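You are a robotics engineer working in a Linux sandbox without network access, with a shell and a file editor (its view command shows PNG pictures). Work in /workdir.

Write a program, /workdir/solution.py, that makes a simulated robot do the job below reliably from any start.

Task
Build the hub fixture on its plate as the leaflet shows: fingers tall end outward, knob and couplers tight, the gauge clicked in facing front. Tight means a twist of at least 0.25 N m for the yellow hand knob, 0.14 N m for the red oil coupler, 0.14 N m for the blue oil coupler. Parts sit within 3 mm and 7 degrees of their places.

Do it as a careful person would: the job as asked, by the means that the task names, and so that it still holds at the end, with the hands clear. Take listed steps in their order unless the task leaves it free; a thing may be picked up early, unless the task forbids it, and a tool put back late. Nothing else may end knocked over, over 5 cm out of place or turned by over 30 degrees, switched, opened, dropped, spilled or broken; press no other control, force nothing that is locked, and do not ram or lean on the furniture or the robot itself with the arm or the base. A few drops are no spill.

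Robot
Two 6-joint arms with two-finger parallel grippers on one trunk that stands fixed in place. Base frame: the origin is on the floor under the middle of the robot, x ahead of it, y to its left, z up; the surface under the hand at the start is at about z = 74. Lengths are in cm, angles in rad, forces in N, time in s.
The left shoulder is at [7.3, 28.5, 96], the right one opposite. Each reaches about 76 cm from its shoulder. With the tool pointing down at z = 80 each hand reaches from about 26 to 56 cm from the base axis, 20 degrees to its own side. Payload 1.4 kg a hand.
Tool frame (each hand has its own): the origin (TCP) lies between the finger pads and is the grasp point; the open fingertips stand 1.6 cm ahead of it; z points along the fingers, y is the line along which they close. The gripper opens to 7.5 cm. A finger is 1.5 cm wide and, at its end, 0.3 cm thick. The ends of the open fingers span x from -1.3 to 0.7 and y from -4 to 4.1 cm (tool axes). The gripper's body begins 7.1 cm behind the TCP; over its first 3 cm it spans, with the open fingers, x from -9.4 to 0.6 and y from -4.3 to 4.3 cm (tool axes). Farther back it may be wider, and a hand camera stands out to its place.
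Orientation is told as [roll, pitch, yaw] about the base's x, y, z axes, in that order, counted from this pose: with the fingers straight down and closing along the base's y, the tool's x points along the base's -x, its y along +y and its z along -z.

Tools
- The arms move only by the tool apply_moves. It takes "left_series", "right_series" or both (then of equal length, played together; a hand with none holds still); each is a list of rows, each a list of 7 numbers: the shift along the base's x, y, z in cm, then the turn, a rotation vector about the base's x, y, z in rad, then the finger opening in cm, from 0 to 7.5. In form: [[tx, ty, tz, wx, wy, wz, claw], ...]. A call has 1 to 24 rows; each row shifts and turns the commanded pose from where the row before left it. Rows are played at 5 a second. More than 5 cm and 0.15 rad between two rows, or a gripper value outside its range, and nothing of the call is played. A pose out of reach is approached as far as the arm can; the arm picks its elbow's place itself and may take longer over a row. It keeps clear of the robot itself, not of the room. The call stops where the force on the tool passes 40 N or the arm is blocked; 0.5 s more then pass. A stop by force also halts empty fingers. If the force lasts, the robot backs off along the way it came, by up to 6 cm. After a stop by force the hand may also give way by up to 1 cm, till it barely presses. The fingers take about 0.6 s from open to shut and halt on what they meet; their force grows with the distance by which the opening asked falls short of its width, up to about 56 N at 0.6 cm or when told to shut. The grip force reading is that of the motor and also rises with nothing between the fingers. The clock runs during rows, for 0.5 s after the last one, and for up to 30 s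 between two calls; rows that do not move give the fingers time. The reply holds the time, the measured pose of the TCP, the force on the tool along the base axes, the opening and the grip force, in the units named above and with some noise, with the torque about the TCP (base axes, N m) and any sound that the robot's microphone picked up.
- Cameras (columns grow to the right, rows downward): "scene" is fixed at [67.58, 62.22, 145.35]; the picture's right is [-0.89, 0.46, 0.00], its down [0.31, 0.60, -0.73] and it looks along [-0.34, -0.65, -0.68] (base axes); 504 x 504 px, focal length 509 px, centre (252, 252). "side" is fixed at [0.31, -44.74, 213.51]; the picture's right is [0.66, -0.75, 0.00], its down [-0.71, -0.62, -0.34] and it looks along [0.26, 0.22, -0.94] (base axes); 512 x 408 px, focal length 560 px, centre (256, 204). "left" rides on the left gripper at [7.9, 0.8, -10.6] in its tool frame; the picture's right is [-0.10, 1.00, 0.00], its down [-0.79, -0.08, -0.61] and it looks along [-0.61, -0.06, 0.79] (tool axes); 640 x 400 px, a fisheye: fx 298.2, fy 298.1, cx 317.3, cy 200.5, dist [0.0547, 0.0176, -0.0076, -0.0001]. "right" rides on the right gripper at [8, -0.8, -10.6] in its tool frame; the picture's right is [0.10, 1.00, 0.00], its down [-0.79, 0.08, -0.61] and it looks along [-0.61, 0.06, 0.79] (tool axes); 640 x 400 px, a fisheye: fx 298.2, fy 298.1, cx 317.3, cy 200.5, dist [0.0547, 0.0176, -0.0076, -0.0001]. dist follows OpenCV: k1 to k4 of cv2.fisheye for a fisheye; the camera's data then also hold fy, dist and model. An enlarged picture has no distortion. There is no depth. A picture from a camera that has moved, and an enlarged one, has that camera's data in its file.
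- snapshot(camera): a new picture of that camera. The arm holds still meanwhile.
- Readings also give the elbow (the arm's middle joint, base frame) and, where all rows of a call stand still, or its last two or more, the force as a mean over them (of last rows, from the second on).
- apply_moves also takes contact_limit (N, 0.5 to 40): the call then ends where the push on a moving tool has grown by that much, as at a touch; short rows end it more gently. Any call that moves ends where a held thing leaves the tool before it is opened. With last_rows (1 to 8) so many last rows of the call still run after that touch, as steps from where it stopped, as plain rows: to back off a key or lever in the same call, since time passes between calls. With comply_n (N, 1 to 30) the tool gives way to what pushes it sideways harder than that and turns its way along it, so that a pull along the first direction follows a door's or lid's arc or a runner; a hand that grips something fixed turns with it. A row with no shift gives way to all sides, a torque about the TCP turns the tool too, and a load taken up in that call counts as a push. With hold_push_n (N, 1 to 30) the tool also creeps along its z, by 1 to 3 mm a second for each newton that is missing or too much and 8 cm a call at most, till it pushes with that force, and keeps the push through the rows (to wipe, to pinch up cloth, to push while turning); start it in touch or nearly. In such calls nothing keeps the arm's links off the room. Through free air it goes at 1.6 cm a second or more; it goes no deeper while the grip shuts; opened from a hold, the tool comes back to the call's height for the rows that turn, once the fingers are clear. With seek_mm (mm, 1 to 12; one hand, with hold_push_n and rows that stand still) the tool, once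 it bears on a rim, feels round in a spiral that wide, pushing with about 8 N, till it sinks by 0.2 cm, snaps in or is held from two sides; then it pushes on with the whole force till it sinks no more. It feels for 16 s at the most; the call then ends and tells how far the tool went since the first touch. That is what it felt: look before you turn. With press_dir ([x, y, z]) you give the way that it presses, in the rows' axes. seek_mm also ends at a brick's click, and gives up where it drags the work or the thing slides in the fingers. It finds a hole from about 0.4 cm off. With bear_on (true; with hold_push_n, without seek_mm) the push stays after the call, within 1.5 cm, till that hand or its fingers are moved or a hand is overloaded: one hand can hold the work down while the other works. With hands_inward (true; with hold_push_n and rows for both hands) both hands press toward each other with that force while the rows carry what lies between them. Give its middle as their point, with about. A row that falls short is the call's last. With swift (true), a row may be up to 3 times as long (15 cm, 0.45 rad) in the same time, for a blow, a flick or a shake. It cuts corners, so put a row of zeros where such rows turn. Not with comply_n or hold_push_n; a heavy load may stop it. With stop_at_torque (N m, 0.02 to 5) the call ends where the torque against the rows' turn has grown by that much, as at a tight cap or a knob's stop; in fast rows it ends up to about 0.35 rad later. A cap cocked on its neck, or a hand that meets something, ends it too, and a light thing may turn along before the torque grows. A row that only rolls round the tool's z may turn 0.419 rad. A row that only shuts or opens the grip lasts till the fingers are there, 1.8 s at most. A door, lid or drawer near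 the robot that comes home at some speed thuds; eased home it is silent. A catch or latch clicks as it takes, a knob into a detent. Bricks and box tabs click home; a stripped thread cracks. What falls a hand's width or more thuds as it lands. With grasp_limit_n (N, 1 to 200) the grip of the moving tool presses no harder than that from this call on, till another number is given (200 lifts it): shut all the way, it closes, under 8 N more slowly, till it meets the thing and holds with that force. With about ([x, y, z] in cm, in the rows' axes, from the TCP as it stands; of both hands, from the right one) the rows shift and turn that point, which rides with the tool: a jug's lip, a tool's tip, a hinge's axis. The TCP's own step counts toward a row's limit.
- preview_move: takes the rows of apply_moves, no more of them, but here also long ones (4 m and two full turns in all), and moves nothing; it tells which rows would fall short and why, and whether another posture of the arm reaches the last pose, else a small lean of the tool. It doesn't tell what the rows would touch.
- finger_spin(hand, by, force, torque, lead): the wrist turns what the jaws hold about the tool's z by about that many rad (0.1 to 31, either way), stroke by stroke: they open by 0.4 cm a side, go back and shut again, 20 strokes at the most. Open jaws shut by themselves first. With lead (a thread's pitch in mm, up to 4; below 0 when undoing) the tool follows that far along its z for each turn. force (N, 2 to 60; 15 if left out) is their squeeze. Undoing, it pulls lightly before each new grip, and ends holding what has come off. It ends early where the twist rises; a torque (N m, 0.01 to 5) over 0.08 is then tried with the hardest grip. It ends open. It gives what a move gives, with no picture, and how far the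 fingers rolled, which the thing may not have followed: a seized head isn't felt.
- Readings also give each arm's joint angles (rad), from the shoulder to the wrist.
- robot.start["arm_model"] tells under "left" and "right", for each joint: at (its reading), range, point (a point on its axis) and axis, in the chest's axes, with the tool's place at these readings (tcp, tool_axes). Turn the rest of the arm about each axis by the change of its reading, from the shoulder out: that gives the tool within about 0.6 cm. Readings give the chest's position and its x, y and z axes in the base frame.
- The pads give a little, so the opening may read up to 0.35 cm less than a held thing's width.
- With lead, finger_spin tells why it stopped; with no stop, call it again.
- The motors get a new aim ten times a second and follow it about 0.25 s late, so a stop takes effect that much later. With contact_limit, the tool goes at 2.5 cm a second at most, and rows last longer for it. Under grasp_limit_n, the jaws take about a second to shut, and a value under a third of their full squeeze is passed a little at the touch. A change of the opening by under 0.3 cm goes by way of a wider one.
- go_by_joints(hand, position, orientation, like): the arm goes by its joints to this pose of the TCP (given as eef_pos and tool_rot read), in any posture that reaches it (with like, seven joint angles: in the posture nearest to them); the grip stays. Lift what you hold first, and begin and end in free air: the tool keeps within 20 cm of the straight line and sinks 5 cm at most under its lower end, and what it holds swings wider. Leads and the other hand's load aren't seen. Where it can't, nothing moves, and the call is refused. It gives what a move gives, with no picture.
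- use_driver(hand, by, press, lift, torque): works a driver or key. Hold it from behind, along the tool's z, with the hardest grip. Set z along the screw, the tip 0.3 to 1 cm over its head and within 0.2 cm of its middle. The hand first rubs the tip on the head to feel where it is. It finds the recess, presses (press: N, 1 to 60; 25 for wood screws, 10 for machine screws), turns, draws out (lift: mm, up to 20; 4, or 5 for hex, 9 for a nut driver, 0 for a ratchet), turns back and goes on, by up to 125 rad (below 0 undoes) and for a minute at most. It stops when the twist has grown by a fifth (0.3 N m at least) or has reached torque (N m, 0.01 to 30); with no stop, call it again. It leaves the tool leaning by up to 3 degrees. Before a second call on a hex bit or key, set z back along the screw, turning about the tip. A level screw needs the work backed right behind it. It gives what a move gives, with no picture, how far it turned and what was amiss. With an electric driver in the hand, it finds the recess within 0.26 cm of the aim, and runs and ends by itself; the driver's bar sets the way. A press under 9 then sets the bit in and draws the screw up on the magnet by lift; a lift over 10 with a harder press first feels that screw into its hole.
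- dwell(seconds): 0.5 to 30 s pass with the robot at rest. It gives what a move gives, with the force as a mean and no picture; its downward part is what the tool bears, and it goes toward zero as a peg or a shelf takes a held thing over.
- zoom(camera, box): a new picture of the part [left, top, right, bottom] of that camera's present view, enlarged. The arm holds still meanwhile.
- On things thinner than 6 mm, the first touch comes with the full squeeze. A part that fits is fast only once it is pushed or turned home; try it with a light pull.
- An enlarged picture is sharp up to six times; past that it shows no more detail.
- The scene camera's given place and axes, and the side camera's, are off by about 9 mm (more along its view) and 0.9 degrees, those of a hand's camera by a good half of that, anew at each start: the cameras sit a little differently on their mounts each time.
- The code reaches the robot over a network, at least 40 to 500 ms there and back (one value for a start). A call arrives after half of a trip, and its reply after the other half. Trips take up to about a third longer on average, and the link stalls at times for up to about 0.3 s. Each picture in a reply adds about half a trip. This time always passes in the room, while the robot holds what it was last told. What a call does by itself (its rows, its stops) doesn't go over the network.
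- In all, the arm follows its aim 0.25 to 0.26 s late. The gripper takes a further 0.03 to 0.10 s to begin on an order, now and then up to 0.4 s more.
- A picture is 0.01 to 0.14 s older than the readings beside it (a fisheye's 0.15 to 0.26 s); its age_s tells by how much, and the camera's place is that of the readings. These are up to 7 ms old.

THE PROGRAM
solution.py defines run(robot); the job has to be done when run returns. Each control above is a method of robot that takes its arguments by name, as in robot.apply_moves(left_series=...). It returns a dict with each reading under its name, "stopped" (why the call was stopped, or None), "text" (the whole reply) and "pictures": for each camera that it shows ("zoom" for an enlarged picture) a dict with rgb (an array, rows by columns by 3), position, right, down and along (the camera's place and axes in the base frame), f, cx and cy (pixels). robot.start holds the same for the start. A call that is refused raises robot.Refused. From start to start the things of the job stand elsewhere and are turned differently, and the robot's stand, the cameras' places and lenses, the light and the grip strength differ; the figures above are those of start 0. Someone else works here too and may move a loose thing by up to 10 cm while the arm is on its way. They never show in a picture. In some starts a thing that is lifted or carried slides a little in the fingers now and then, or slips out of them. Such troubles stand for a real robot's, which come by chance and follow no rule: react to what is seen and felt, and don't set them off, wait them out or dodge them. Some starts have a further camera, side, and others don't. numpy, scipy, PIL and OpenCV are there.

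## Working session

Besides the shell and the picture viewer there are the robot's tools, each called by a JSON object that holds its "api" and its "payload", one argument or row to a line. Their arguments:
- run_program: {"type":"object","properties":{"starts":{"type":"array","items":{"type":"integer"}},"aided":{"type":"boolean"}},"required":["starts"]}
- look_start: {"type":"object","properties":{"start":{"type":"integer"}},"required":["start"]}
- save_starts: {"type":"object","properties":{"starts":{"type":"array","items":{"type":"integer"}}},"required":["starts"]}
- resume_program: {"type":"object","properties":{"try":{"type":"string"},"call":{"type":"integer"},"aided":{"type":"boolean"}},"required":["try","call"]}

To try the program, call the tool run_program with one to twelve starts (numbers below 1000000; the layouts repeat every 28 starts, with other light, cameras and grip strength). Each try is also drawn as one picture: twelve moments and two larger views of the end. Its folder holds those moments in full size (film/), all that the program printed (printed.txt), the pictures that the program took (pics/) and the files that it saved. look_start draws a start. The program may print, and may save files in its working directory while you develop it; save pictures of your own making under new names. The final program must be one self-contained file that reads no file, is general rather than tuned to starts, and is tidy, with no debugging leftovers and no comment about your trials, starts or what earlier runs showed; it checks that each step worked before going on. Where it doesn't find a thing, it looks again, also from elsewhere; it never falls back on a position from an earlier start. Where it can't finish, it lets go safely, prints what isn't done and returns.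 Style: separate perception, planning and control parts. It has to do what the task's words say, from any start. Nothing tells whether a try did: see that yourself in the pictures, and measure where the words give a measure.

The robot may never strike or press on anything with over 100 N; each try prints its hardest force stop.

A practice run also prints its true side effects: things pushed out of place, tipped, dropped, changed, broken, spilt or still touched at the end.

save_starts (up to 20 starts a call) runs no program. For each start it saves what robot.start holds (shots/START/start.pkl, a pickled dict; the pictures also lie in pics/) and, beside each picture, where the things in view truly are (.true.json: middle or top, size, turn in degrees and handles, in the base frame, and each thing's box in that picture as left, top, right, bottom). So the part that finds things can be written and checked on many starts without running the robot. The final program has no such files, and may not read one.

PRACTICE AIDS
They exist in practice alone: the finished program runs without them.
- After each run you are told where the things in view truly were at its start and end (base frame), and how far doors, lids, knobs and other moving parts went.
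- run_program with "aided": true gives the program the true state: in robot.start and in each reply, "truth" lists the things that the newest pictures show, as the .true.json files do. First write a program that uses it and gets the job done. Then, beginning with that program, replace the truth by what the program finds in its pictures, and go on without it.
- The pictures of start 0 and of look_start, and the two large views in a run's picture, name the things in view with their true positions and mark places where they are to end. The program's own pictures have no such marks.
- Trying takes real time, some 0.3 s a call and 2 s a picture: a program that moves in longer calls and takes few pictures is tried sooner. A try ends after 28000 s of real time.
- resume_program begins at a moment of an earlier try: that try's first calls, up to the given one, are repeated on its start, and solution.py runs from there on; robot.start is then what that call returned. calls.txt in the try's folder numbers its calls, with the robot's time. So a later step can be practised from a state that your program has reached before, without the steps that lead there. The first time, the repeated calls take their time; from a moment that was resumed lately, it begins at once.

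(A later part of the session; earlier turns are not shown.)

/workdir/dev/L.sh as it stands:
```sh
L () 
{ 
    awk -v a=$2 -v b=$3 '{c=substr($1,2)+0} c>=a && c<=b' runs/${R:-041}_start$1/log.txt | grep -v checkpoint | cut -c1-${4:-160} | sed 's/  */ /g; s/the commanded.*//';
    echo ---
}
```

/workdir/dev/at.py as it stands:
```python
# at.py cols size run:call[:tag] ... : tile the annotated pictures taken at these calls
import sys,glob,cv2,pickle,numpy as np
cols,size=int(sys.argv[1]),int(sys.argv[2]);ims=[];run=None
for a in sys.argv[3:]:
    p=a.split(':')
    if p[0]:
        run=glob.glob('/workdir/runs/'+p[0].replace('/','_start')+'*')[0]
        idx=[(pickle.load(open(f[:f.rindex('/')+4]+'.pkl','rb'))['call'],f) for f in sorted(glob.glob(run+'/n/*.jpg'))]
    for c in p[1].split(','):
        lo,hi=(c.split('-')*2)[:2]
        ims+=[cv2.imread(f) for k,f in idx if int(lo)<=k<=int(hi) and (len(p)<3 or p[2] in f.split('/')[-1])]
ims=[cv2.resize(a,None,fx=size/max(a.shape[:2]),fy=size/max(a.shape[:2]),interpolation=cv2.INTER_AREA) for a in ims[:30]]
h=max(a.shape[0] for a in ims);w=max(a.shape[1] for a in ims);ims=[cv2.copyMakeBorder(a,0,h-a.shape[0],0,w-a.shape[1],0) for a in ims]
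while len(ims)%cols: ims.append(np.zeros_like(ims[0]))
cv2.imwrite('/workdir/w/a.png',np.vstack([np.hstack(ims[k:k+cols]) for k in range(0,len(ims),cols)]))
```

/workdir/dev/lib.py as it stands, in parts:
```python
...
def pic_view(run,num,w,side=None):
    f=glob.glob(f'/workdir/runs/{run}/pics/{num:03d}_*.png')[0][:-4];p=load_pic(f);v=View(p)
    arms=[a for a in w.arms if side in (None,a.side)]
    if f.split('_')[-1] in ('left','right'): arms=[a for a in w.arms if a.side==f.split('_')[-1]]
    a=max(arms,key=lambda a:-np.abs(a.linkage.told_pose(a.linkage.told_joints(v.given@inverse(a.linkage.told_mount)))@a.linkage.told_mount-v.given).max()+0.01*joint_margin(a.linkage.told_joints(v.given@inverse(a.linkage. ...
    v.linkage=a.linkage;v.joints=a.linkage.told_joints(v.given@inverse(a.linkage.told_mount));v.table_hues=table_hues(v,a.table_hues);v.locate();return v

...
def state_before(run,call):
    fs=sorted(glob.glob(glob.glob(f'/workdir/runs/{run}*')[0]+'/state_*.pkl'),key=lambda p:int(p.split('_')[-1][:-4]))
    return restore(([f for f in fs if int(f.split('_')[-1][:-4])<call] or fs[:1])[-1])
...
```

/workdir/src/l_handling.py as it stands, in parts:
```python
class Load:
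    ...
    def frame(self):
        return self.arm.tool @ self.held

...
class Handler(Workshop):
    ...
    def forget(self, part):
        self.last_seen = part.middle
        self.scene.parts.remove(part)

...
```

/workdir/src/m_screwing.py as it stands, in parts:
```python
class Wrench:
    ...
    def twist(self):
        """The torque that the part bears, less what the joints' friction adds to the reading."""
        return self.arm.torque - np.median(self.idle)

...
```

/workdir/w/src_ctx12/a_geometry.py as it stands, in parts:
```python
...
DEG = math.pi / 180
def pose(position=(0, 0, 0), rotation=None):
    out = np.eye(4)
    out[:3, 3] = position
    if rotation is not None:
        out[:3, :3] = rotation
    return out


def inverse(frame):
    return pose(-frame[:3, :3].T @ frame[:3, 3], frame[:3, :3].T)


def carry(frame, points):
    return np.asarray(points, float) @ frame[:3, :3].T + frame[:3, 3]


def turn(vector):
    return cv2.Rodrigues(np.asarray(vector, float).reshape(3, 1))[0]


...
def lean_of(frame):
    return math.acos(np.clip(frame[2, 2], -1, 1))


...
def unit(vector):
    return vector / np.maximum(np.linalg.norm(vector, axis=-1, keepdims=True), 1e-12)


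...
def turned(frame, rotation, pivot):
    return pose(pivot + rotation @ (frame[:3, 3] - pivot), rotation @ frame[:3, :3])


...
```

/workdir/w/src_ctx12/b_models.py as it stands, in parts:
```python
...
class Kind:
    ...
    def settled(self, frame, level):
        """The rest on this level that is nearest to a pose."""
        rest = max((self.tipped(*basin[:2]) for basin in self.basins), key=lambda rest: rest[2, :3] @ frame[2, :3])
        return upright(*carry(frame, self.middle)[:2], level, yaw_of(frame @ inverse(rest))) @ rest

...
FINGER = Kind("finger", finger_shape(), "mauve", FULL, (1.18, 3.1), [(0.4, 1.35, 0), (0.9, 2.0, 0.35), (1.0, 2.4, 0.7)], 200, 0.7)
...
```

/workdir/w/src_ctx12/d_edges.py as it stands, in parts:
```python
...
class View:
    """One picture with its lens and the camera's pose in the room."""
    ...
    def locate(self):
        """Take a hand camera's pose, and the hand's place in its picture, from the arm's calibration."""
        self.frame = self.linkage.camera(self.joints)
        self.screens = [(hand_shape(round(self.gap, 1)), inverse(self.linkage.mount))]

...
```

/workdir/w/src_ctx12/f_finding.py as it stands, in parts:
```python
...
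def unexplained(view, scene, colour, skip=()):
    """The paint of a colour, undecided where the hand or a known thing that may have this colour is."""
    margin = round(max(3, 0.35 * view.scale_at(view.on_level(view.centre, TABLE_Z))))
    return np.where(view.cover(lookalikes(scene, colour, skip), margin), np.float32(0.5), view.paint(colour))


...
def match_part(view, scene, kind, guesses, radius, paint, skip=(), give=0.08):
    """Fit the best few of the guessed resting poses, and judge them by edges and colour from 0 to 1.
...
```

View /workdir/w/a.png

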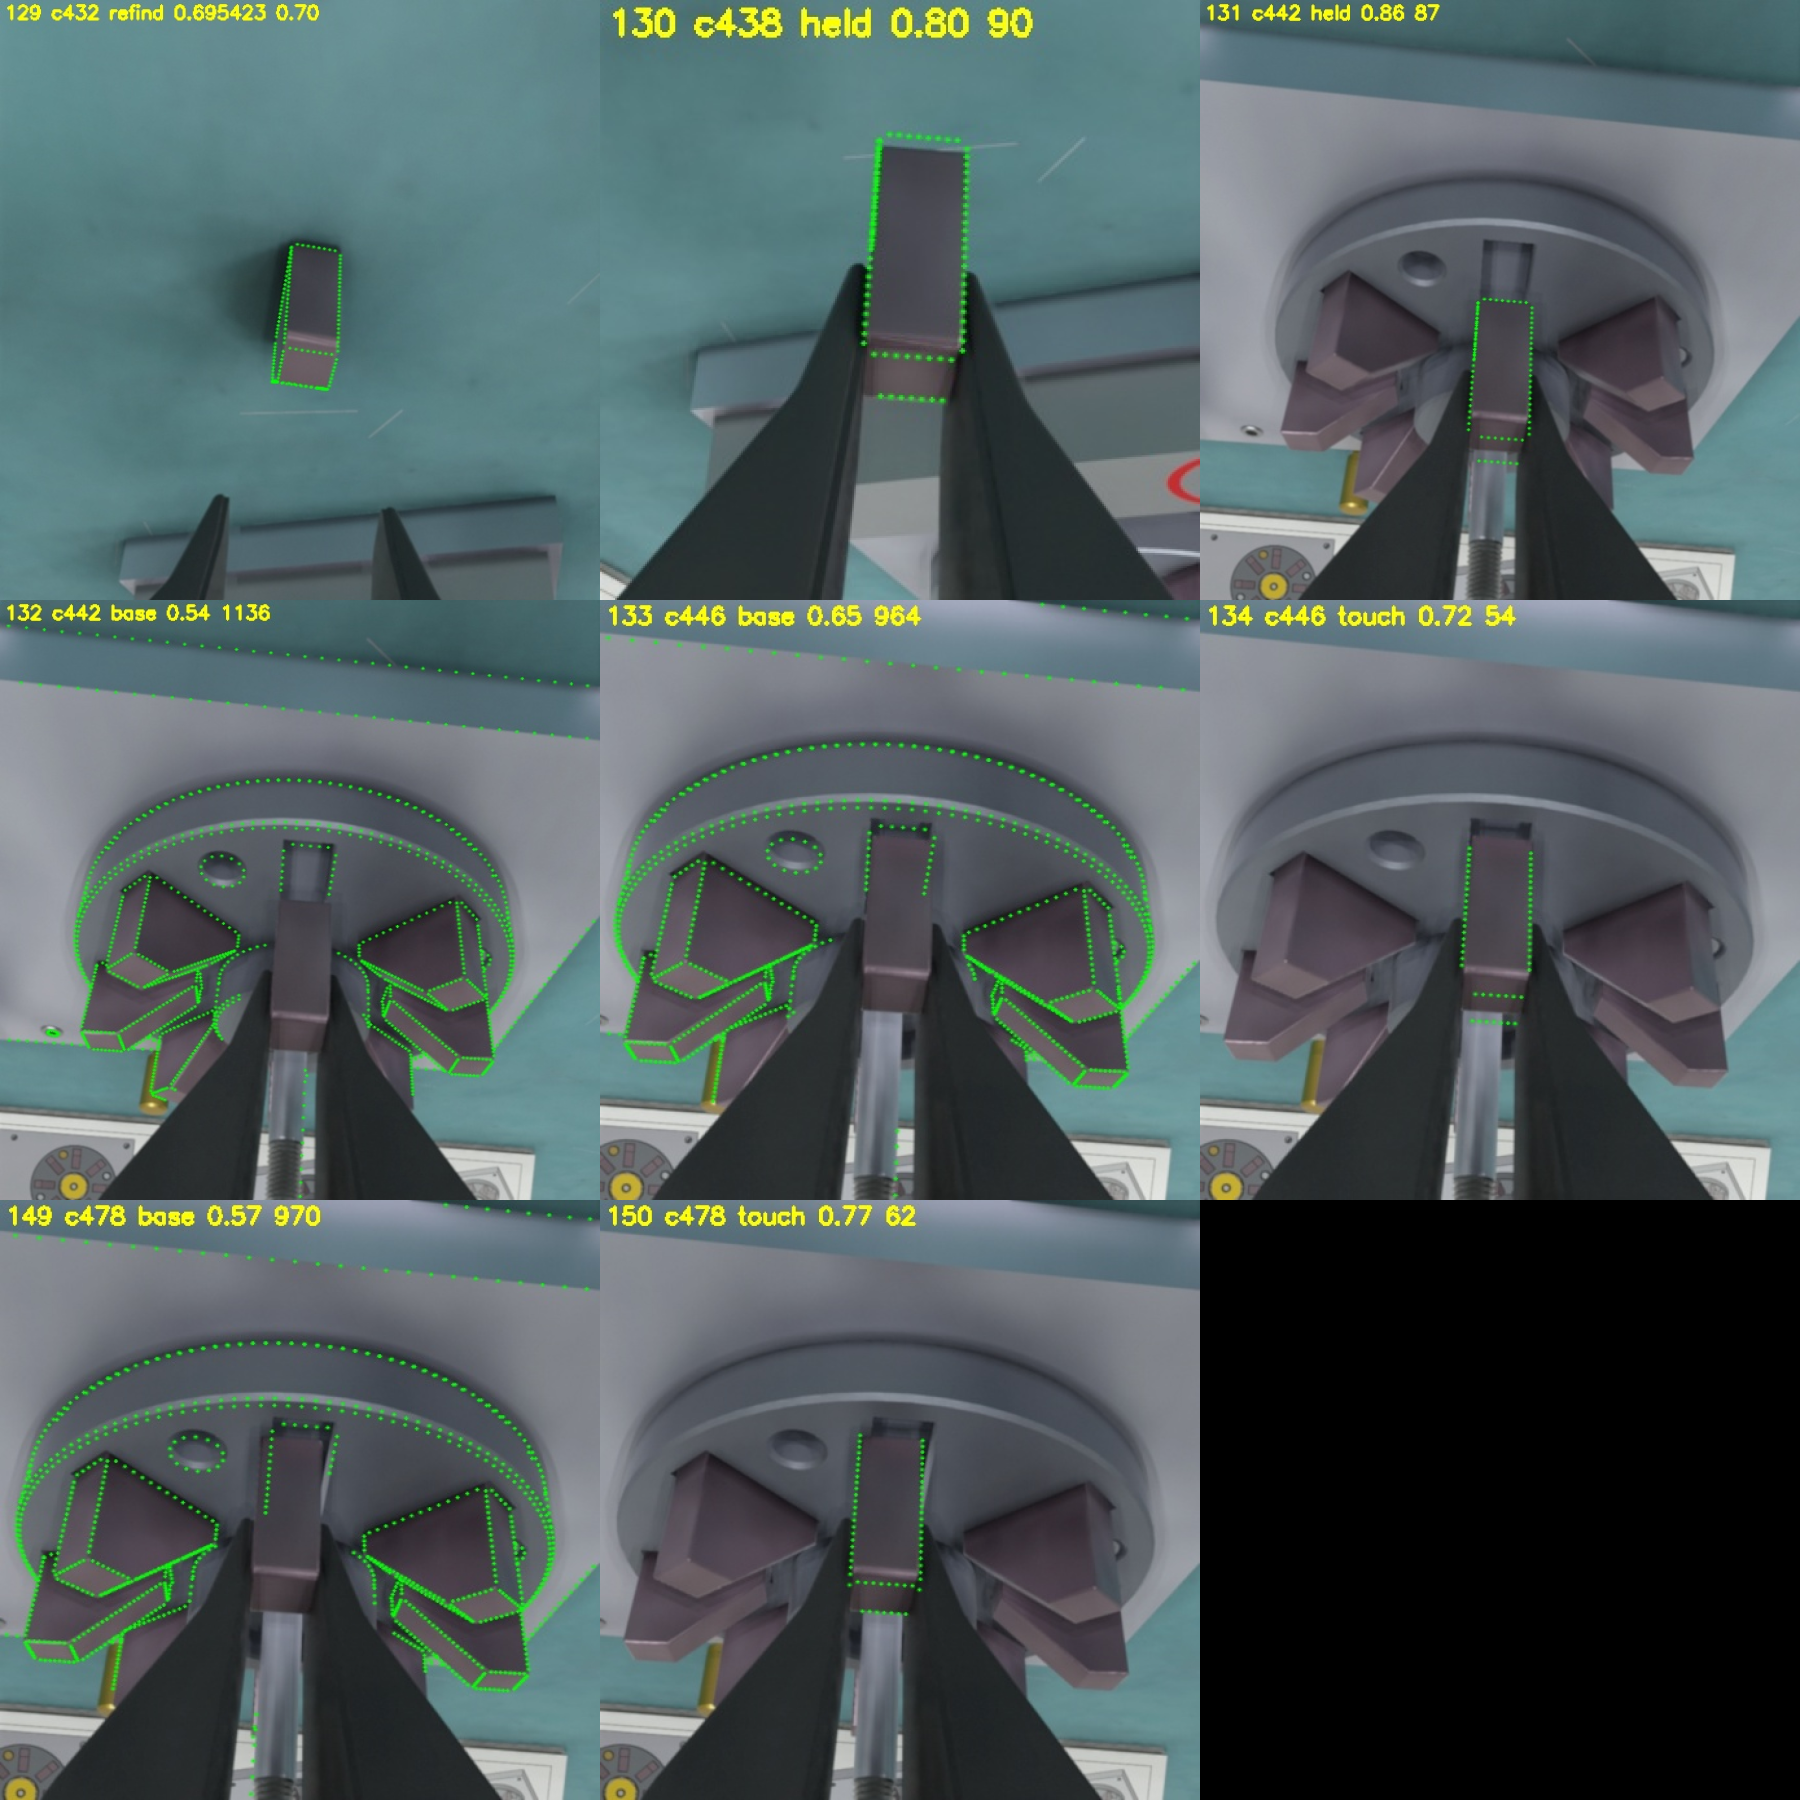

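```bash
cd /workdir && cat >> dev/lib.py <<'EOF'
class Fixed:
    def __init__(s,L,frame,errors): s.mirror=L.mirror;s.mount=L.told_mount@twist(errors[-6:]);s._t=frame@inverse(s.mount);s.frame=frame;s.shoulder=L.shoulder
    def tool(s,j): return s._t
    def camera(s,j): return s.frame
_sb={}
def raw_view(run,num,b=None):
    d=pickle.load(open(glob.glob(f'/workdir/runs/{run}*')[0]+f'/n/{num:03d}.pkl','rb'));v=View.__new__(View);v.__dict__.update(d);v.rgb=cv2.imdecode(d['jpg'],1);v.forget()
    b=b or state_before(run,d['call']);v.linkage=Fixed(b.arms[0 if d['side']>0 else 1].linkage,d['frame'],d['errors']);v.locate();v.b=b;return v
def notes(run,tag):
    return [int(f.split('/')[-1][:3]) for f in sorted(glob.glob(glob.glob(f'/workdir/runs/{run}*')[0]+f'/n/*_{tag}.jpg'))]
EOF
sed -i 's/+0.01\*joint_margin(/+0.01*a.linkage.margin(/' dev/lib.py
cat > w/t1.py <<'EOF'
exec(open('/workdir/dev/lib.py').read())
TWIN=turned(pose(),turn(math.pi*unit(np.array([-1.,0,1]))),np.array([1.55,0,0]))
def one(v,sc,frame,skip,rad=0.5):
    paint=unexplained(v,sc,'mauve',skip)
    return match_part(v,sc,FINGER,[frame],rad,paint,skip,0.25)
for run in sys.argv[1:]:
    for tag in ('refind','confirm'):
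      for n in notes(run,tag):
        v=raw_view(run,n);sc=v.b.scene;f=v.frames[0]
        if f is None: continue
        near=[p for p in sc.parts if not p.fitted and np.linalg.norm(p.middle-carry(f,FINGER.middle))<2]
        if not near or near[0].kind is not FINGER: continue
        p=near[0];lev=carry(p.frame,FINGER.shape.corners)[:,2].min()
        f=FINGER.settled(f,lev)
        a=one(v,sc,f,[p]);b=one(v,sc,FINGER.settled(f@TWIN,lev),[p],0.6)
        eye=carry(inverse(f),v.frame[:3,3])-FINGER.middle
        print(run,n,v.call,tag,'lean %3.0f'%(lean_of(f)/DEG),'az %4.0f el %3.0f'%(math.atan2(eye[1],eye[0])/DEG,math.asin(unit(eye)[2])/DEG),'own %.2f %.2f twin %.2f %.2f  d %.3f %.3f'%(a.score,a.support,b.score,b.support,a.score-b.score,a.support-b.support),'<<<' if a.score-b.score<0.03 else '',flush=True)
EOF
cd w; (timeout 550 python t1.py 047_start115 047_start113 047_start114 047_start119 047_start122 047_start123 > t1a.txt 2>&1 &) ; timeout 550 python t1.py 047_start126 047_start131 047_start133 047_start136 047_start139 > t1b.txt 2>&1; sleep 20; cat t1a.txt t1b.txt | cut -c10-
```

```text
115 59 157 refind lean   0 az -176 el  60 own 0.86 0.73 twin 0.84 0.69  d 0.025 0.038 <<<
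115 69 190 refind lean   0 az -176 el  59 own 0.78 0.64 twin 0.81 0.67  d -0.022 -0.025 <<<
115 75 209 refind lean   0 az -175 el  67 own 0.86 0.72 twin 0.85 0.71  d 0.006 0.006 <<<
115 81 228 refind lean   0 az -176 el  67 own 0.93 0.85 twin 0.87 0.77  d 0.052 0.083 
115 91 258 refind lean   0 az -174 el  64 own 0.75 0.71 twin 0.76 0.69  d -0.007 0.019 <<<
115 97 281 refind lean   0 az -173 el  59 own 0.89 0.79 twin 0.76 0.61  d 0.133 0.179 
115 103 304 refind lean   0 az -173 el  48 own 0.88 0.75 twin 0.82 0.65  d 0.051 0.103 
115 105 318 refind lean   0 az -177 el  43 own 0.79 0.75 twin 0.76 0.72  d 0.033 0.032 
115 108 339 refind lean   0 az    3 el  48 own 0.86 0.95 twin 0.87 0.92  d -0.012 0.023 <<<
115 112 357 refind lean   0 az -177 el  49 own 0.85 0.71 twin 0.82 0.66  d 0.027 0.051 <<<
115 115 373 refind lean   0 az    3 el  46 own 0.79 0.83 twin 0.83 0.83  d -0.036 0.003 <<<
115 123 398 refind lean  90 az  179 el  53 own 0.89 0.95 twin 0.79 0.74  d 0.101 0.205 
115 126 417 refind lean   0 az    3 el  46 own 0.77 0.79 twin 0.77 0.75  d 0.003 0.039 <<<
115 129 432 refind lean   0 az    7 el  46 own 0.68 0.70 twin 0.78 0.86  d -0.098 -0.162 <<<
115 155 498 refind lean   0 az    2 el  53 own 0.83 0.72 twin 0.88 0.82  d -0.059 -0.108 <<<
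115 189 577 refind lean   0 az    3 el  48 own 0.83 0.85 twin 0.84 0.88  d -0.015 -0.029 <<<
115 223 657 refind lean   0 az    2 el  39 own 0.80 0.86 twin 0.83 0.88  d -0.021 -0.017 <<<
115 257 740 refind lean   0 az    2 el  53 own 0.76 0.76 twin 0.78 0.81  d -0.027 -0.047 <<<
115 283 805 refind lean   0 az    1 el  30 own 0.81 0.78 twin 0.88 0.92  d -0.073 -0.140 <<<
115 295 837 refind lean  90 az -176 el -29 own 0.62 0.75 twin 0.47 0.56  d 0.155 0.186 
115 297 841 refind lean   0 az    4 el  59 own 0.45 0.54 twin 0.42 0.51  d 0.025 0.030 <<<
115 309 868 refind lean  90 az -178 el -44 own 0.55 0.66 twin 0.54 0.64  d 0.015 0.018 <<<
115 311 872 refind lean   0 az   11 el  40 own 0.57 0.68 twin 0.65 0.79  d -0.088 -0.105 <<<
115 320 891 refind lean   0 az    1 el  43 own 0.68 0.82 twin 0.69 0.83  d -0.010 -0.012 <<<
115 329 910 refind lean   0 az    3 el  42 own 0.61 0.73 twin 0.50 0.60  d 0.106 0.127 
115 296 839 confirm lean   0 az    7 el  75 own 0.60 0.72 twin 0.75 0.91  d -0.154 -0.185 <<<
115 310 870 confirm lean   0 az    4 el  75 own 0.51 0.61 twin 0.58 0.69  d -0.069 -0.083 <<<
115 330 912 confirm lean   0 az   22 el  77 own 0.47 0.57 twin 0.46 0.55  d 0.014 0.017 <<<
113 57 151 refind lean   0 az -173 el  65 own 0.86 0.91 twin 0.80 0.80  d 0.056 0.108 
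113 63 168 refind lean   0 az -176 el  67 own 0.91 0.84 twin 0.81 0.64  d 0.098 0.205 
113 69 186 refind lean   0 az -179 el  66 own 0.86 0.72 twin 0.78 0.57  d 0.082 0.155 
113 75 203 refind lean   0 az -178 el  65 own 0.89 0.77 twin 0.81 0.64  d 0.071 0.136 
113 81 223 refind lean   0 az  173 el  66 own 0.87 0.75 twin 0.77 0.55  d 0.101 0.204 
113 89 248 refind lean   0 az -171 el  54 own 0.86 0.76 twin 0.78 0.71  d 0.076 0.051 
113 97 272 refind lean   0 az  179 el  32 own 0.84 0.86 twin 0.71 0.71  d 0.134 0.156 
113 100 291 refind lean   0 az   -1 el  47 own 0.85 0.94 twin 0.73 0.71  d 0.112 0.234 
113 106 311 refind lean   0 az -174 el  44 own 0.73 0.83 twin 0.66 0.69  d 0.065 0.147 
113 107 313 refind lean   0 az  177 el  47 own 0.91 0.91 twin 0.80 0.76  d 0.110 0.151 
113 108 315 refind lean   0 az  165 el  49 own 0.86 0.95 twin 0.73 0.76  d 0.124 0.193 
113 109 320 refind lean   0 az  166 el  51 own 0.82 0.88 twin 0.74 0.73  d 0.086 0.144 
113 110 325 refind lean   0 az  173 el  35 own 0.87 0.90 twin 0.69 0.72  d 0.181 0.177 
113 111 335 refind lean   0 az   52 el  63 own 0.91 0.94 twin 0.66 0.57  d 0.247 0.378 
113 113 341 refind lean   0 az -155 el  37 own 0.70 0.90 twin 0.46 0.58  d 0.241 0.314 
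113 114 343 refind lean   0 az  164 el  46 own 0.91 0.95 twin 0.78 0.76  d 0.132 0.190 
113 115 351 refind lean   0 az  154 el  48 own 0.89 0.89 twin 0.71 0.63  d 0.187 0.263 
113 117 356 refind lean   0 az   16 el  57 own 0.83 0.95 twin 0.58 0.57  d 0.250 0.383 
113 120 371 refind lean   0 az    2 el  48 own 0.86 0.94 twin 0.79 0.78  d 0.068 0.167 
113 112 338 confirm lean   0 az  137 el  74 own 0.80 0.79 twin 0.72 0.63  d 0.080 0.161 
113 116 353 confirm lean   0 az  125 el  74 own 0.86 0.89 twin 0.77 0.72  d 0.090 0.170 
114 57 162 refind lean   0 az -173 el  53 own 0.88 0.78 twin 0.82 0.74  d 0.061 0.032 
114 63 179 refind lean   0 az -174 el  56 own 0.87 0.76 twin 0.75 0.61  d 0.117 0.145 
114 71 203 refind lean   0 az -173 el  61 own 0.86 0.73 twin 0.82 0.71  d 0.046 0.026 
114 77 222 refind lean   0 az -175 el  56 own 0.89 0.80 twin 0.63 0.51  d 0.265 0.292 
114 85 249 refind lean   0 az -168 el  73 own 0.93 0.87 twin 0.86 0.72  d 0.076 0.154 
114 95 280 refind lean   0 az  -75 el  65 own 0.92 0.93 twin 0.76 0.61  d 0.161 0.323 
114 96 282 refind lean   0 az -168 el  67 own 0.87 0.75 twin 0.88 0.76  d -0.005 -0.006 <<<
114 116 338 refind lean   0 az -175 el  46 own 0.87 0.84 twin 0.71 0.55  d 0.160 0.288 
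114 119 358 refind lean   0 az    4 el  48 own 0.78 0.82 twin 0.76 0.74  d 0.017 0.074 <<<
114 125 378 refind lean   0 az -176 el  48 own 0.84 0.74 twin 0.83 0.71  d 0.012 0.024 <<<
114 128 397 refind lean   0 az   -5 el  45 own 0.88 0.97 twin 0.81 0.80  d 0.071 0.173 
119 55 158 refind lean   0 az  179 el  49 own 0.84 0.84 twin 0.78 0.71  d 0.063 0.129 
119 63 179 refind lean   0 az  178 el  49 own 0.74 0.75 twin 0.23 0.29  d 0.510 0.460 
119 73 206 refind lean   0 az  180 el  50 own 0.81 0.79 twin 0.76 0.69  d 0.052 0.104 
119 81 226 refind lean   0 az -180 el  51 own 0.84 0.90 twin 0.78 0.76  d 0.058 0.144 
119 95 266 refind lean   0 az  178 el  73 own 0.85 0.89 twin 0.81 0.80  d 0.045 0.086 
119 105 296 refind lean   0 az  179 el  60 own 0.88 0.86 twin 0.83 0.78  d 0.047 0.086 
119 121 346 refind lean   0 az  179 el  50 own 0.81 0.76 twin 0.80 0.75  d 0.009 0.011 <<<
119 124 364 refind lean   0 az    0 el  46 own 0.86 0.94 twin 0.78 0.75  d 0.078 0.189 
119 134 397 refind lean   0 az -178 el  48 own 0.88 0.93 twin 0.81 0.80  d 0.066 0.136 
119 137 415 refind lean   0 az   -3 el  45 own 0.87 0.95 twin 0.85 0.83  d 0.017 0.115 <<<
122 58 154 refind lean   0 az -175 el  56 own 0.88 0.78 twin 0.78 0.62  d 0.103 0.158 
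122 66 173 refind lean   0 az -176 el  60 own 0.81 0.69 twin 0.71 0.60  d 0.103 0.089 
122 72 192 refind lean   0 az -173 el  66 own 0.91 0.84 twin 0.85 0.73  d 0.059 0.115 
122 78 210 refind lean   0 az -175 el  66 own 0.88 0.87 twin 0.77 0.73  d 0.107 0.146 
122 84 231 refind lean   0 az -173 el  55 own 0.85 0.81 twin 0.74 0.69  d 0.114 0.115 
122 92 255 refind lean   0 az -178 el  49 own 0.82 0.68 twin 0.77 0.60  d 0.046 0.083 
122 95 270 refind lean   0 az -176 el  67 own 0.90 0.92 twin 0.83 0.78  d 0.069 0.140 
122 101 292 refind lean   0 az -175 el  49 own 0.81 0.85 twin 0.67 0.70  d 0.144 0.154 
122 104 310 refind lean   0 az    3 el  48 own 0.85 0.94 twin 0.85 0.92  d -0.006 0.017 <<<
122 106 328 refind lean   0 az    3 el  47 own 0.86 0.95 twin 0.84 0.88  d 0.017 0.072 <<<
122 110 346 refind lean   0 az -178 el  39 own 0.69 0.54 twin 0.68 0.50  d 0.009 0.041 <<<
122 113 364 refind lean   0 az    3 el  46 own 0.78 0.80 twin 0.82 0.84  d -0.047 -0.034 <<<
122 119 386 refind lean  90 az   89 el  -1 own 0.88 0.96 twin 0.81 0.71  d 0.070 0.244 
122 122 407 refind lean  90 az   93 el  -2 own 0.91 0.97 twin 0.78 0.68  d 0.126 0.283 
122 123 416 refind lean  90 az   92 el  -2 own 0.93 1.00 twin 0.82 0.76  d 0.105 0.242 
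122 124 426 refind lean  90 az   84 el  56 own 0.79 0.80 twin 0.66 0.57  d 0.125 0.224 
122 127 443 refind lean   0 az    2 el  45 own 0.83 0.91 twin 0.76 0.74  d 0.075 0.169 
123 68 188 refind lean   0 az -177 el  51 own 0.80 0.78 twin 0.71 0.61  d 0.091 0.177 
123 76 208 refind lean   0 az -178 el  51 own 0.81 0.77 twin 0.77 0.68  d 0.041 0.092 
123 84 227 refind lean   0 az -175 el  58 own 0.92 0.83 twin 0.67 0.49  d 0.245 0.344 
123 90 245 refind lean   0 az -177 el  56 own 0.83 0.68 twin 0.81 0.66  d 0.022 0.013 <<<
123 100 275 refind lean   0 az -174 el  69 own 0.84 0.84 twin 0.86 0.83  d -0.023 0.006 <<<
123 106 298 refind lean   0 az -177 el  58 own 0.86 0.80 twin 0.83 0.75  d 0.027 0.049 <<<
123 112 319 refind lean   0 az -176 el  44 own 0.74 0.57 twin 0.74 0.56  d 0.003 0.016 <<<
123 115 335 refind lean   0 az    3 el  49 own 0.79 0.84 twin 0.84 0.88  d -0.053 -0.037 <<<
123 121 354 refind lean   0 az -177 el  33 own 0.88 0.93 twin 0.83 0.83  d 0.053 0.095 
123 124 372 refind lean   0 az    3 el  50 own 0.77 0.79 twin 0.87 0.93  d -0.099 -0.142 <<<
126 61 159 refind lean   0 az -172 el  49 own 0.87 0.88 twin 0.76 0.64  d 0.117 0.242 
126 67 177 refind lean   0 az -176 el  51 own 0.90 0.81 twin 0.71 0.52  d 0.184 0.295 
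126 81 209 refind lean   0 az -172 el  62 own 0.90 0.81 twin 0.78 0.63  d 0.122 0.173 
126 87 227 refind lean   0 az -173 el  58 own 0.87 0.81 twin 0.72 0.58  d 0.152 0.234 
126 97 257 refind lean   0 az -169 el  74 own 0.76 0.79 twin 0.77 0.76  d -0.008 0.032 <<<
126 103 275 refind lean   0 az -171 el  68 own 0.84 0.80 twin 0.81 0.74  d 0.022 0.064 <<<
126 109 297 refind lean   0 az -170 el  66 own 0.81 0.85 twin 0.72 0.69  d 0.087 0.167 
126 112 314 refind lean   0 az    4 el  47 own 0.73 0.78 twin 0.75 0.78  d -0.020 -0.001 <<<
126 118 334 refind lean   0 az -174 el  47 own 0.76 0.85 twin 0.67 0.69  d 0.088 0.154 
126 121 351 refind lean   0 az   -6 el  45 own 0.82 0.95 twin 0.72 0.72  d 0.098 0.232 
131 60 174 refind lean   0 az -172 el  43 own 0.83 0.79 twin 0.82 0.80  d 0.003 -0.006 <<<
131 63 189 refind lean   0 az -174 el  45 own 0.77 0.83 twin 0.74 0.76  d 0.027 0.074 <<<
131 69 209 refind lean   0 az -175 el  44 own 0.82 0.78 twin 0.67 0.53  d 0.153 0.250 
131 77 236 refind lean   0 az -173 el  47 own 0.86 0.73 twin 0.81 0.62  d 0.055 0.109 
131 89 269 refind lean   0 az -161 el  48 own 0.48 0.57 twin 0.29 0.33  d 0.184 0.241 
131 95 294 refind lean   0 az -173 el  29 own 0.82 0.80 twin 0.75 0.78  d 0.074 0.026 
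131 98 317 refind lean   0 az -177 el  86 own 0.97 0.94 twin 0.93 0.87  d 0.034 0.070 
131 104 339 refind lean   0 az -163 el  39 own 0.91 0.87 twin 0.86 0.74  d 0.054 0.122 
131 105 341 refind lean   0 az -167 el  67 own 0.88 0.85 twin 0.81 0.71  d 0.070 0.141 
131 108 359 refind lean   0 az -138 el  83 own 0.93 0.92 twin 0.86 0.77  d 0.073 0.147 
131 114 380 refind lean   0 az -174 el  39 own 0.84 0.78 twin 0.79 0.67  d 0.053 0.103 
131 117 400 refind lean   0 az   -5 el  41 own 0.89 0.96 twin 0.81 0.77  d 0.074 0.189 
131 123 424 refind lean   0 az -167 el  62 own 0.87 0.92 twin 0.71 0.63  d 0.163 0.288 
131 126 442 refind lean   0 az    8 el  48 own 0.73 0.82 twin 0.77 0.87  d -0.033 -0.046 <<<
131 132 462 refind lean   0 az  179 el  27 own 0.86 0.82 twin 0.82 0.84  d 0.044 -0.024 
131 135 480 refind lean   0 az    3 el  44 own 0.78 0.87 twin 0.72 0.68  d 0.062 0.189 
131 138 497 refind lean   0 az    7 el  44 own 0.82 0.97 twin 0.74 0.79  d 0.081 0.176 
133 63 187 refind lean   0 az  178 el  45 own 0.82 0.71 twin 0.79 0.65  d 0.028 0.058 <<<
133 67 206 refind lean   0 az  177 el  46 own 0.84 0.75 twin 0.80 0.67  d 0.040 0.077 
133 75 230 refind lean   0 az -176 el  50 own 0.86 0.85 twin 0.76 0.71  d 0.093 0.139 
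133 78 246 refind lean   0 az  177 el  45 own 0.82 0.83 twin 0.81 0.80  d 0.013 0.026 <<<
133 84 270 refind lean   0 az -177 el  67 own 0.92 0.90 twin 0.88 0.79  d 0.042 0.110 
133 87 286 refind lean   0 az  177 el  43 own 0.80 0.79 twin 0.77 0.73  d 0.033 0.064 
133 93 308 refind lean   0 az -178 el  55 own 0.86 0.85 twin 0.75 0.73  d 0.109 0.120 
133 96 324 refind lean   0 az  168 el  74 own 0.94 0.91 twin 0.90 0.85  d 0.036 0.057 
133 102 342 refind lean   0 az -177 el  61 own 0.82 0.82 twin 0.80 0.73  d 0.021 0.087 <<<
133 105 358 refind lean   0 az  177 el  44 own 0.82 0.85 twin 0.80 0.79  d 0.028 0.058 <<<
133 113 382 refind lean   0 az -178 el  42 own 0.82 0.70 twin 0.83 0.73  d -0.016 -0.029 <<<
133 116 401 refind lean   0 az   -0 el  46 own 0.59 0.93 twin 0.51 0.74  d 0.085 0.190 
133 122 422 refind lean   0 az -178 el  45 own 0.81 0.77 twin 0.81 0.76  d 0.005 0.010 <<<
133 125 439 refind lean   0 az    2 el  38 own 0.91 0.99 twin 0.86 0.90  d 0.045 0.097 
133 126 442 refind lean   0 az    2 el  40 own 0.89 0.97 twin 0.83 0.85  d 0.062 0.125 
133 132 463 refind lean   0 az  112 el  38 own 0.90 0.85 twin 0.64 0.44  d 0.253 0.410 
133 133 465 refind lean   0 az -178 el  45 own 0.87 0.92 twin 0.78 0.74  d 0.085 0.175 
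133 136 483 refind lean   0 az   -1 el  46 own 0.62 0.98 twin 0.49 0.72  d 0.129 0.258 
136 56 157 refind lean   0 az -174 el  47 own 0.83 0.78 twin 0.67 0.49  d 0.167 0.282 
136 64 176 refind lean   0 az -176 el  48 own 0.85 0.85 twin 0.78 0.71  d 0.070 0.141 
136 72 197 refind lean   0 az -174 el  51 own 0.78 0.74 twin 0.77 0.72  d 0.009 0.026 <<<
136 78 215 refind lean   0 az -175 el  48 own 0.84 0.87 twin 0.78 0.74  d 0.062 0.122 
136 88 243 refind lean   0 az -172 el  75 own 0.94 0.97 twin 0.91 0.89  d 0.033 0.083 
136 94 266 refind lean   0 az -176 el  43 own 0.83 0.77 twin 0.67 0.55  d 0.159 0.218 
136 97 283 refind lean   0 az   -1 el  45 own 0.87 0.96 twin 0.83 0.76  d 0.040 0.197 
136 105 307 refind lean   0 az -175 el  59 own 0.90 0.92 twin 0.78 0.80  d 0.113 0.120 
136 108 324 refind lean   0 az    5 el  49 own 0.83 0.88 twin 0.80 0.79  d 0.033 0.088 
136 116 349 refind lean   0 az -175 el  31 own 0.83 0.82 twin 0.75 0.70  d 0.084 0.122 
136 119 371 refind lean   0 az   -1 el  41 own 0.85 0.93 twin 0.81 0.81  d 0.048 0.113 
139 57 166 refind lean   0 az -177 el  48 own 0.76 0.96 twin 0.68 0.82  d 0.078 0.141 
139 69 200 refind lean   0 az -176 el  47 own 0.88 0.85 twin 0.70 0.50  d 0.178 0.342 
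139 77 224 refind lean   0 az -176 el  47 own 0.76 0.66 twin 0.73 0.59  d 0.030 0.069 
139 85 246 refind lean   0 az -176 el  49 own 0.98 0.99 twin 0.92 0.90  d 0.056 0.095 
139 89 262 refind lean   0 az -173 el  67 own 0.93 0.87 twin 0.91 0.83  d 0.019 0.045 <<<
139 92 281 refind lean   0 az   -3 el  40 own 0.85 0.94 twin 0.81 0.87  d 0.041 0.077 
139 100 304 refind lean   0 az -176 el  39 own 0.67 0.68 twin 0.71 0.75  d -0.040 -0.062 <<<
139 101 309 refind lean   0 az -175 el  40 own 0.85 0.85 twin 0.80 0.74  d 0.050 0.103 
139 104 325 refind lean   0 az -171 el  74 own 0.85 0.90 twin 0.81 0.81  d 0.037 0.089 
139 110 347 refind lean   0 az -177 el  36 own 0.75 0.81 twin 0.75 0.81  d -0.005 -0.006 <<<
139 113 366 refind lean   0 az   -3 el  49 own 0.83 0.91 twin 0.85 0.90  d -0.021 0.014 <<<
139 119 386 refind lean   0 az -161 el  68 own 0.83 0.92 twin 0.78 0.78  d 0.049 0.139 
139 122 404 refind lean   0 az    7 el  50 own 0.76 0.82 twin 0.71 0.70  d 0.050 0.113 
139 128 425 refind lean  90 az -177 el -18 own 0.93 0.87 twin 0.92 0.85  d 0.008 0.024 <<<
139 131 442 refind lean   0 az -173 el  71 own 0.86 0.88 twin 0.86 0.82  d 0.005 0.057 <<<
139 134 461 refind lean   0 az   -3 el  44 own 0.81 0.89 twin 0.75 0.74  d 0.063 0.148 
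```

```bash
cd /workdir && timeout 300 python dev/at.py 5 380 047/115:822-864:seated 047/115:835-842:refind 047/115:835-912:confirm 047/115:868-912:refind 047/115:876-908:seated; source dev/L.sh; R=047; L 115 864 915 170 | grep -v moving | head -70
```

```text
[864] base 0.62 833 [-0.021 0.04 -0.137 -0. 0.002 0.002]
[864] cocked 0.16 0.45 [-0.021 -0.019 0.301 0.111 0.032 0.004]
[864] seated finger 0.45 107 [-0.021 -0.019 0.301 0.111 0.032 0.004] 1.00
[864] !! the finger does not sit in its place
[865] == plan finger 2.40 right 2.98 tilt 24.00 0 up 0.00 roll 0.00 direct [ 42.444 -15.731 76.907] 4.16
[868] other 0.50130206 0.7533033 89.98
[870] other 0.5645162 0.47362107 0.02
[870] confirm finger 0.5645162 [-0.174 -0.163 -0.008 -0.003 0.001 0.05 ]
[870] == plan finger 2.38 right 2.98 tilt 24.00 0 up 0.00 roll 0.00 direct [ 42.621 -15.572 76.907] 4.17
[874] at grasp [-0.074 0.039 -0.106] [-0.171 -0.016 -0.211]
[875] gripped finger 1.14 60.20
[876] stopped: apply_moves stopped in row 6 (right hand): the held thing left the tool; 
[876] !! stopped in row 6 (right hand): the held thing left the tool; 
[880] base 0.59 1442 [ 0.095 0.037 -0.064 0.001 0.001 0.003]
[880] seated finger 0.68 108 [ 0.008 -0.014 -0.268 0.001 -0.013 0.004] 1.00
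[882] base 0.64 1134 [ 0.048 -0.046 -0.138 0.003 0.004 -0. ]
[882] cocked 0.15 0.61 [ 0.299 -0.139 0.45 -0.001 -0.267 0.017]
[882] seated finger 0.61 123 [ 0.299 -0.139 0.45 -0.001 -0.267 0.017] 1.00
[884] base 0.65 1199 [ 0.045 -0.012 -0.113 0. 0.004 0.001]
[884] cocked 0.22 0.63 [ 0.109 0.207 0.318 0.049 -0.145 0.007]
[884] seated finger 0.63 121 [ 0.109 0.207 0.318 0.049 -0.145 0.007] 1.00
[888] base 0.60 831 [-0.03 0.039 -0.149 0.001 0.003 -0. ]
[888] cocked 0.14 0.44 [ 0.229 0.11 0.279 0.012 -0.278 -0.011]
[888] seated finger 0.44 106 [ 0.229 0.11 0.279 0.012 -0.278 -0.011] 1.00
[889] missing []
[889] == plan finger 2.46 right 2.98 tilt 35.00 0.70 up 0.00 roll 0.00 direct [ 42.373 -15.667 76.332] 0.75
[891] other 0.6818181 0.7254902 0.02
[891] refind finger 0.7254902 [-0.19 0.019 1.258] 0.02
[893] at grasp [ 0.019 0.06 -0.111] [-0.028 0.032 0.266]
[894] gripped finger 1.09 59.40
[895] stopped: apply_moves stopped in row 6 (right hand): the held thing left the tool; 
[895] !! stopped in row 6 (right hand): the held thing left the tool; 
[899] base 0.57 1422 [ 0.181 -0.136 -0.034 0.001 0.002 0.003]
[899] seated finger 0.70 108 [ 0.009 -0.029 -0.292 -0.001 -0.026 0.01 ] 1.00
[901] base 0.65 1127 [ 0.052 -0.042 -0.124 0.003 0.004 -0. ]
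[901] cocked 0.09 0.37 [ 0.255 0.043 0.495 -0.002 -0.404 0.005]
[901] seated finger 0.37 99 [ 0.255 0.043 0.495 -0.002 -0.404 0.005] 1.00
[903] base 0.62 1198 [ 0.063 -0.007 -0.103 -0.001 0.004 0.001]
[903] cocked 0.31 0.40 [ 0.069 0.006 0.247 -0.019 -0.147 -0.01 ]
[903] seated finger 0.31 121 [ 0. 0.02 0.384 -0.012 -0.002 0.011] 1.00
[907] base 0.61 826 [-0.032 0.029 -0.167 0. 0.003 0.001]
[907] cocked 0.14 0.40 [-0.031 -0.258 0.287 -0.43 -0.013 -0.006]
[907] seated finger 0.40 100 [-0.031 -0.258 0.287 -0.43 -0.013 -0.006] 1.00
[908] missing []
[908] == plan finger 2.54 right 2.98 tilt 35.00 0.35 up 0.00 roll 0.00 direct [ 42.372 -15.652 76.308] 1.52
[910] other 0.54487175 0.625 0.04
[910] refind finger 0.625 [-0.322 0.014 1.316] -0.01
[912] other 0.38288283 0.40865633 90.00
[912] !! the finger is not where it was
---
```

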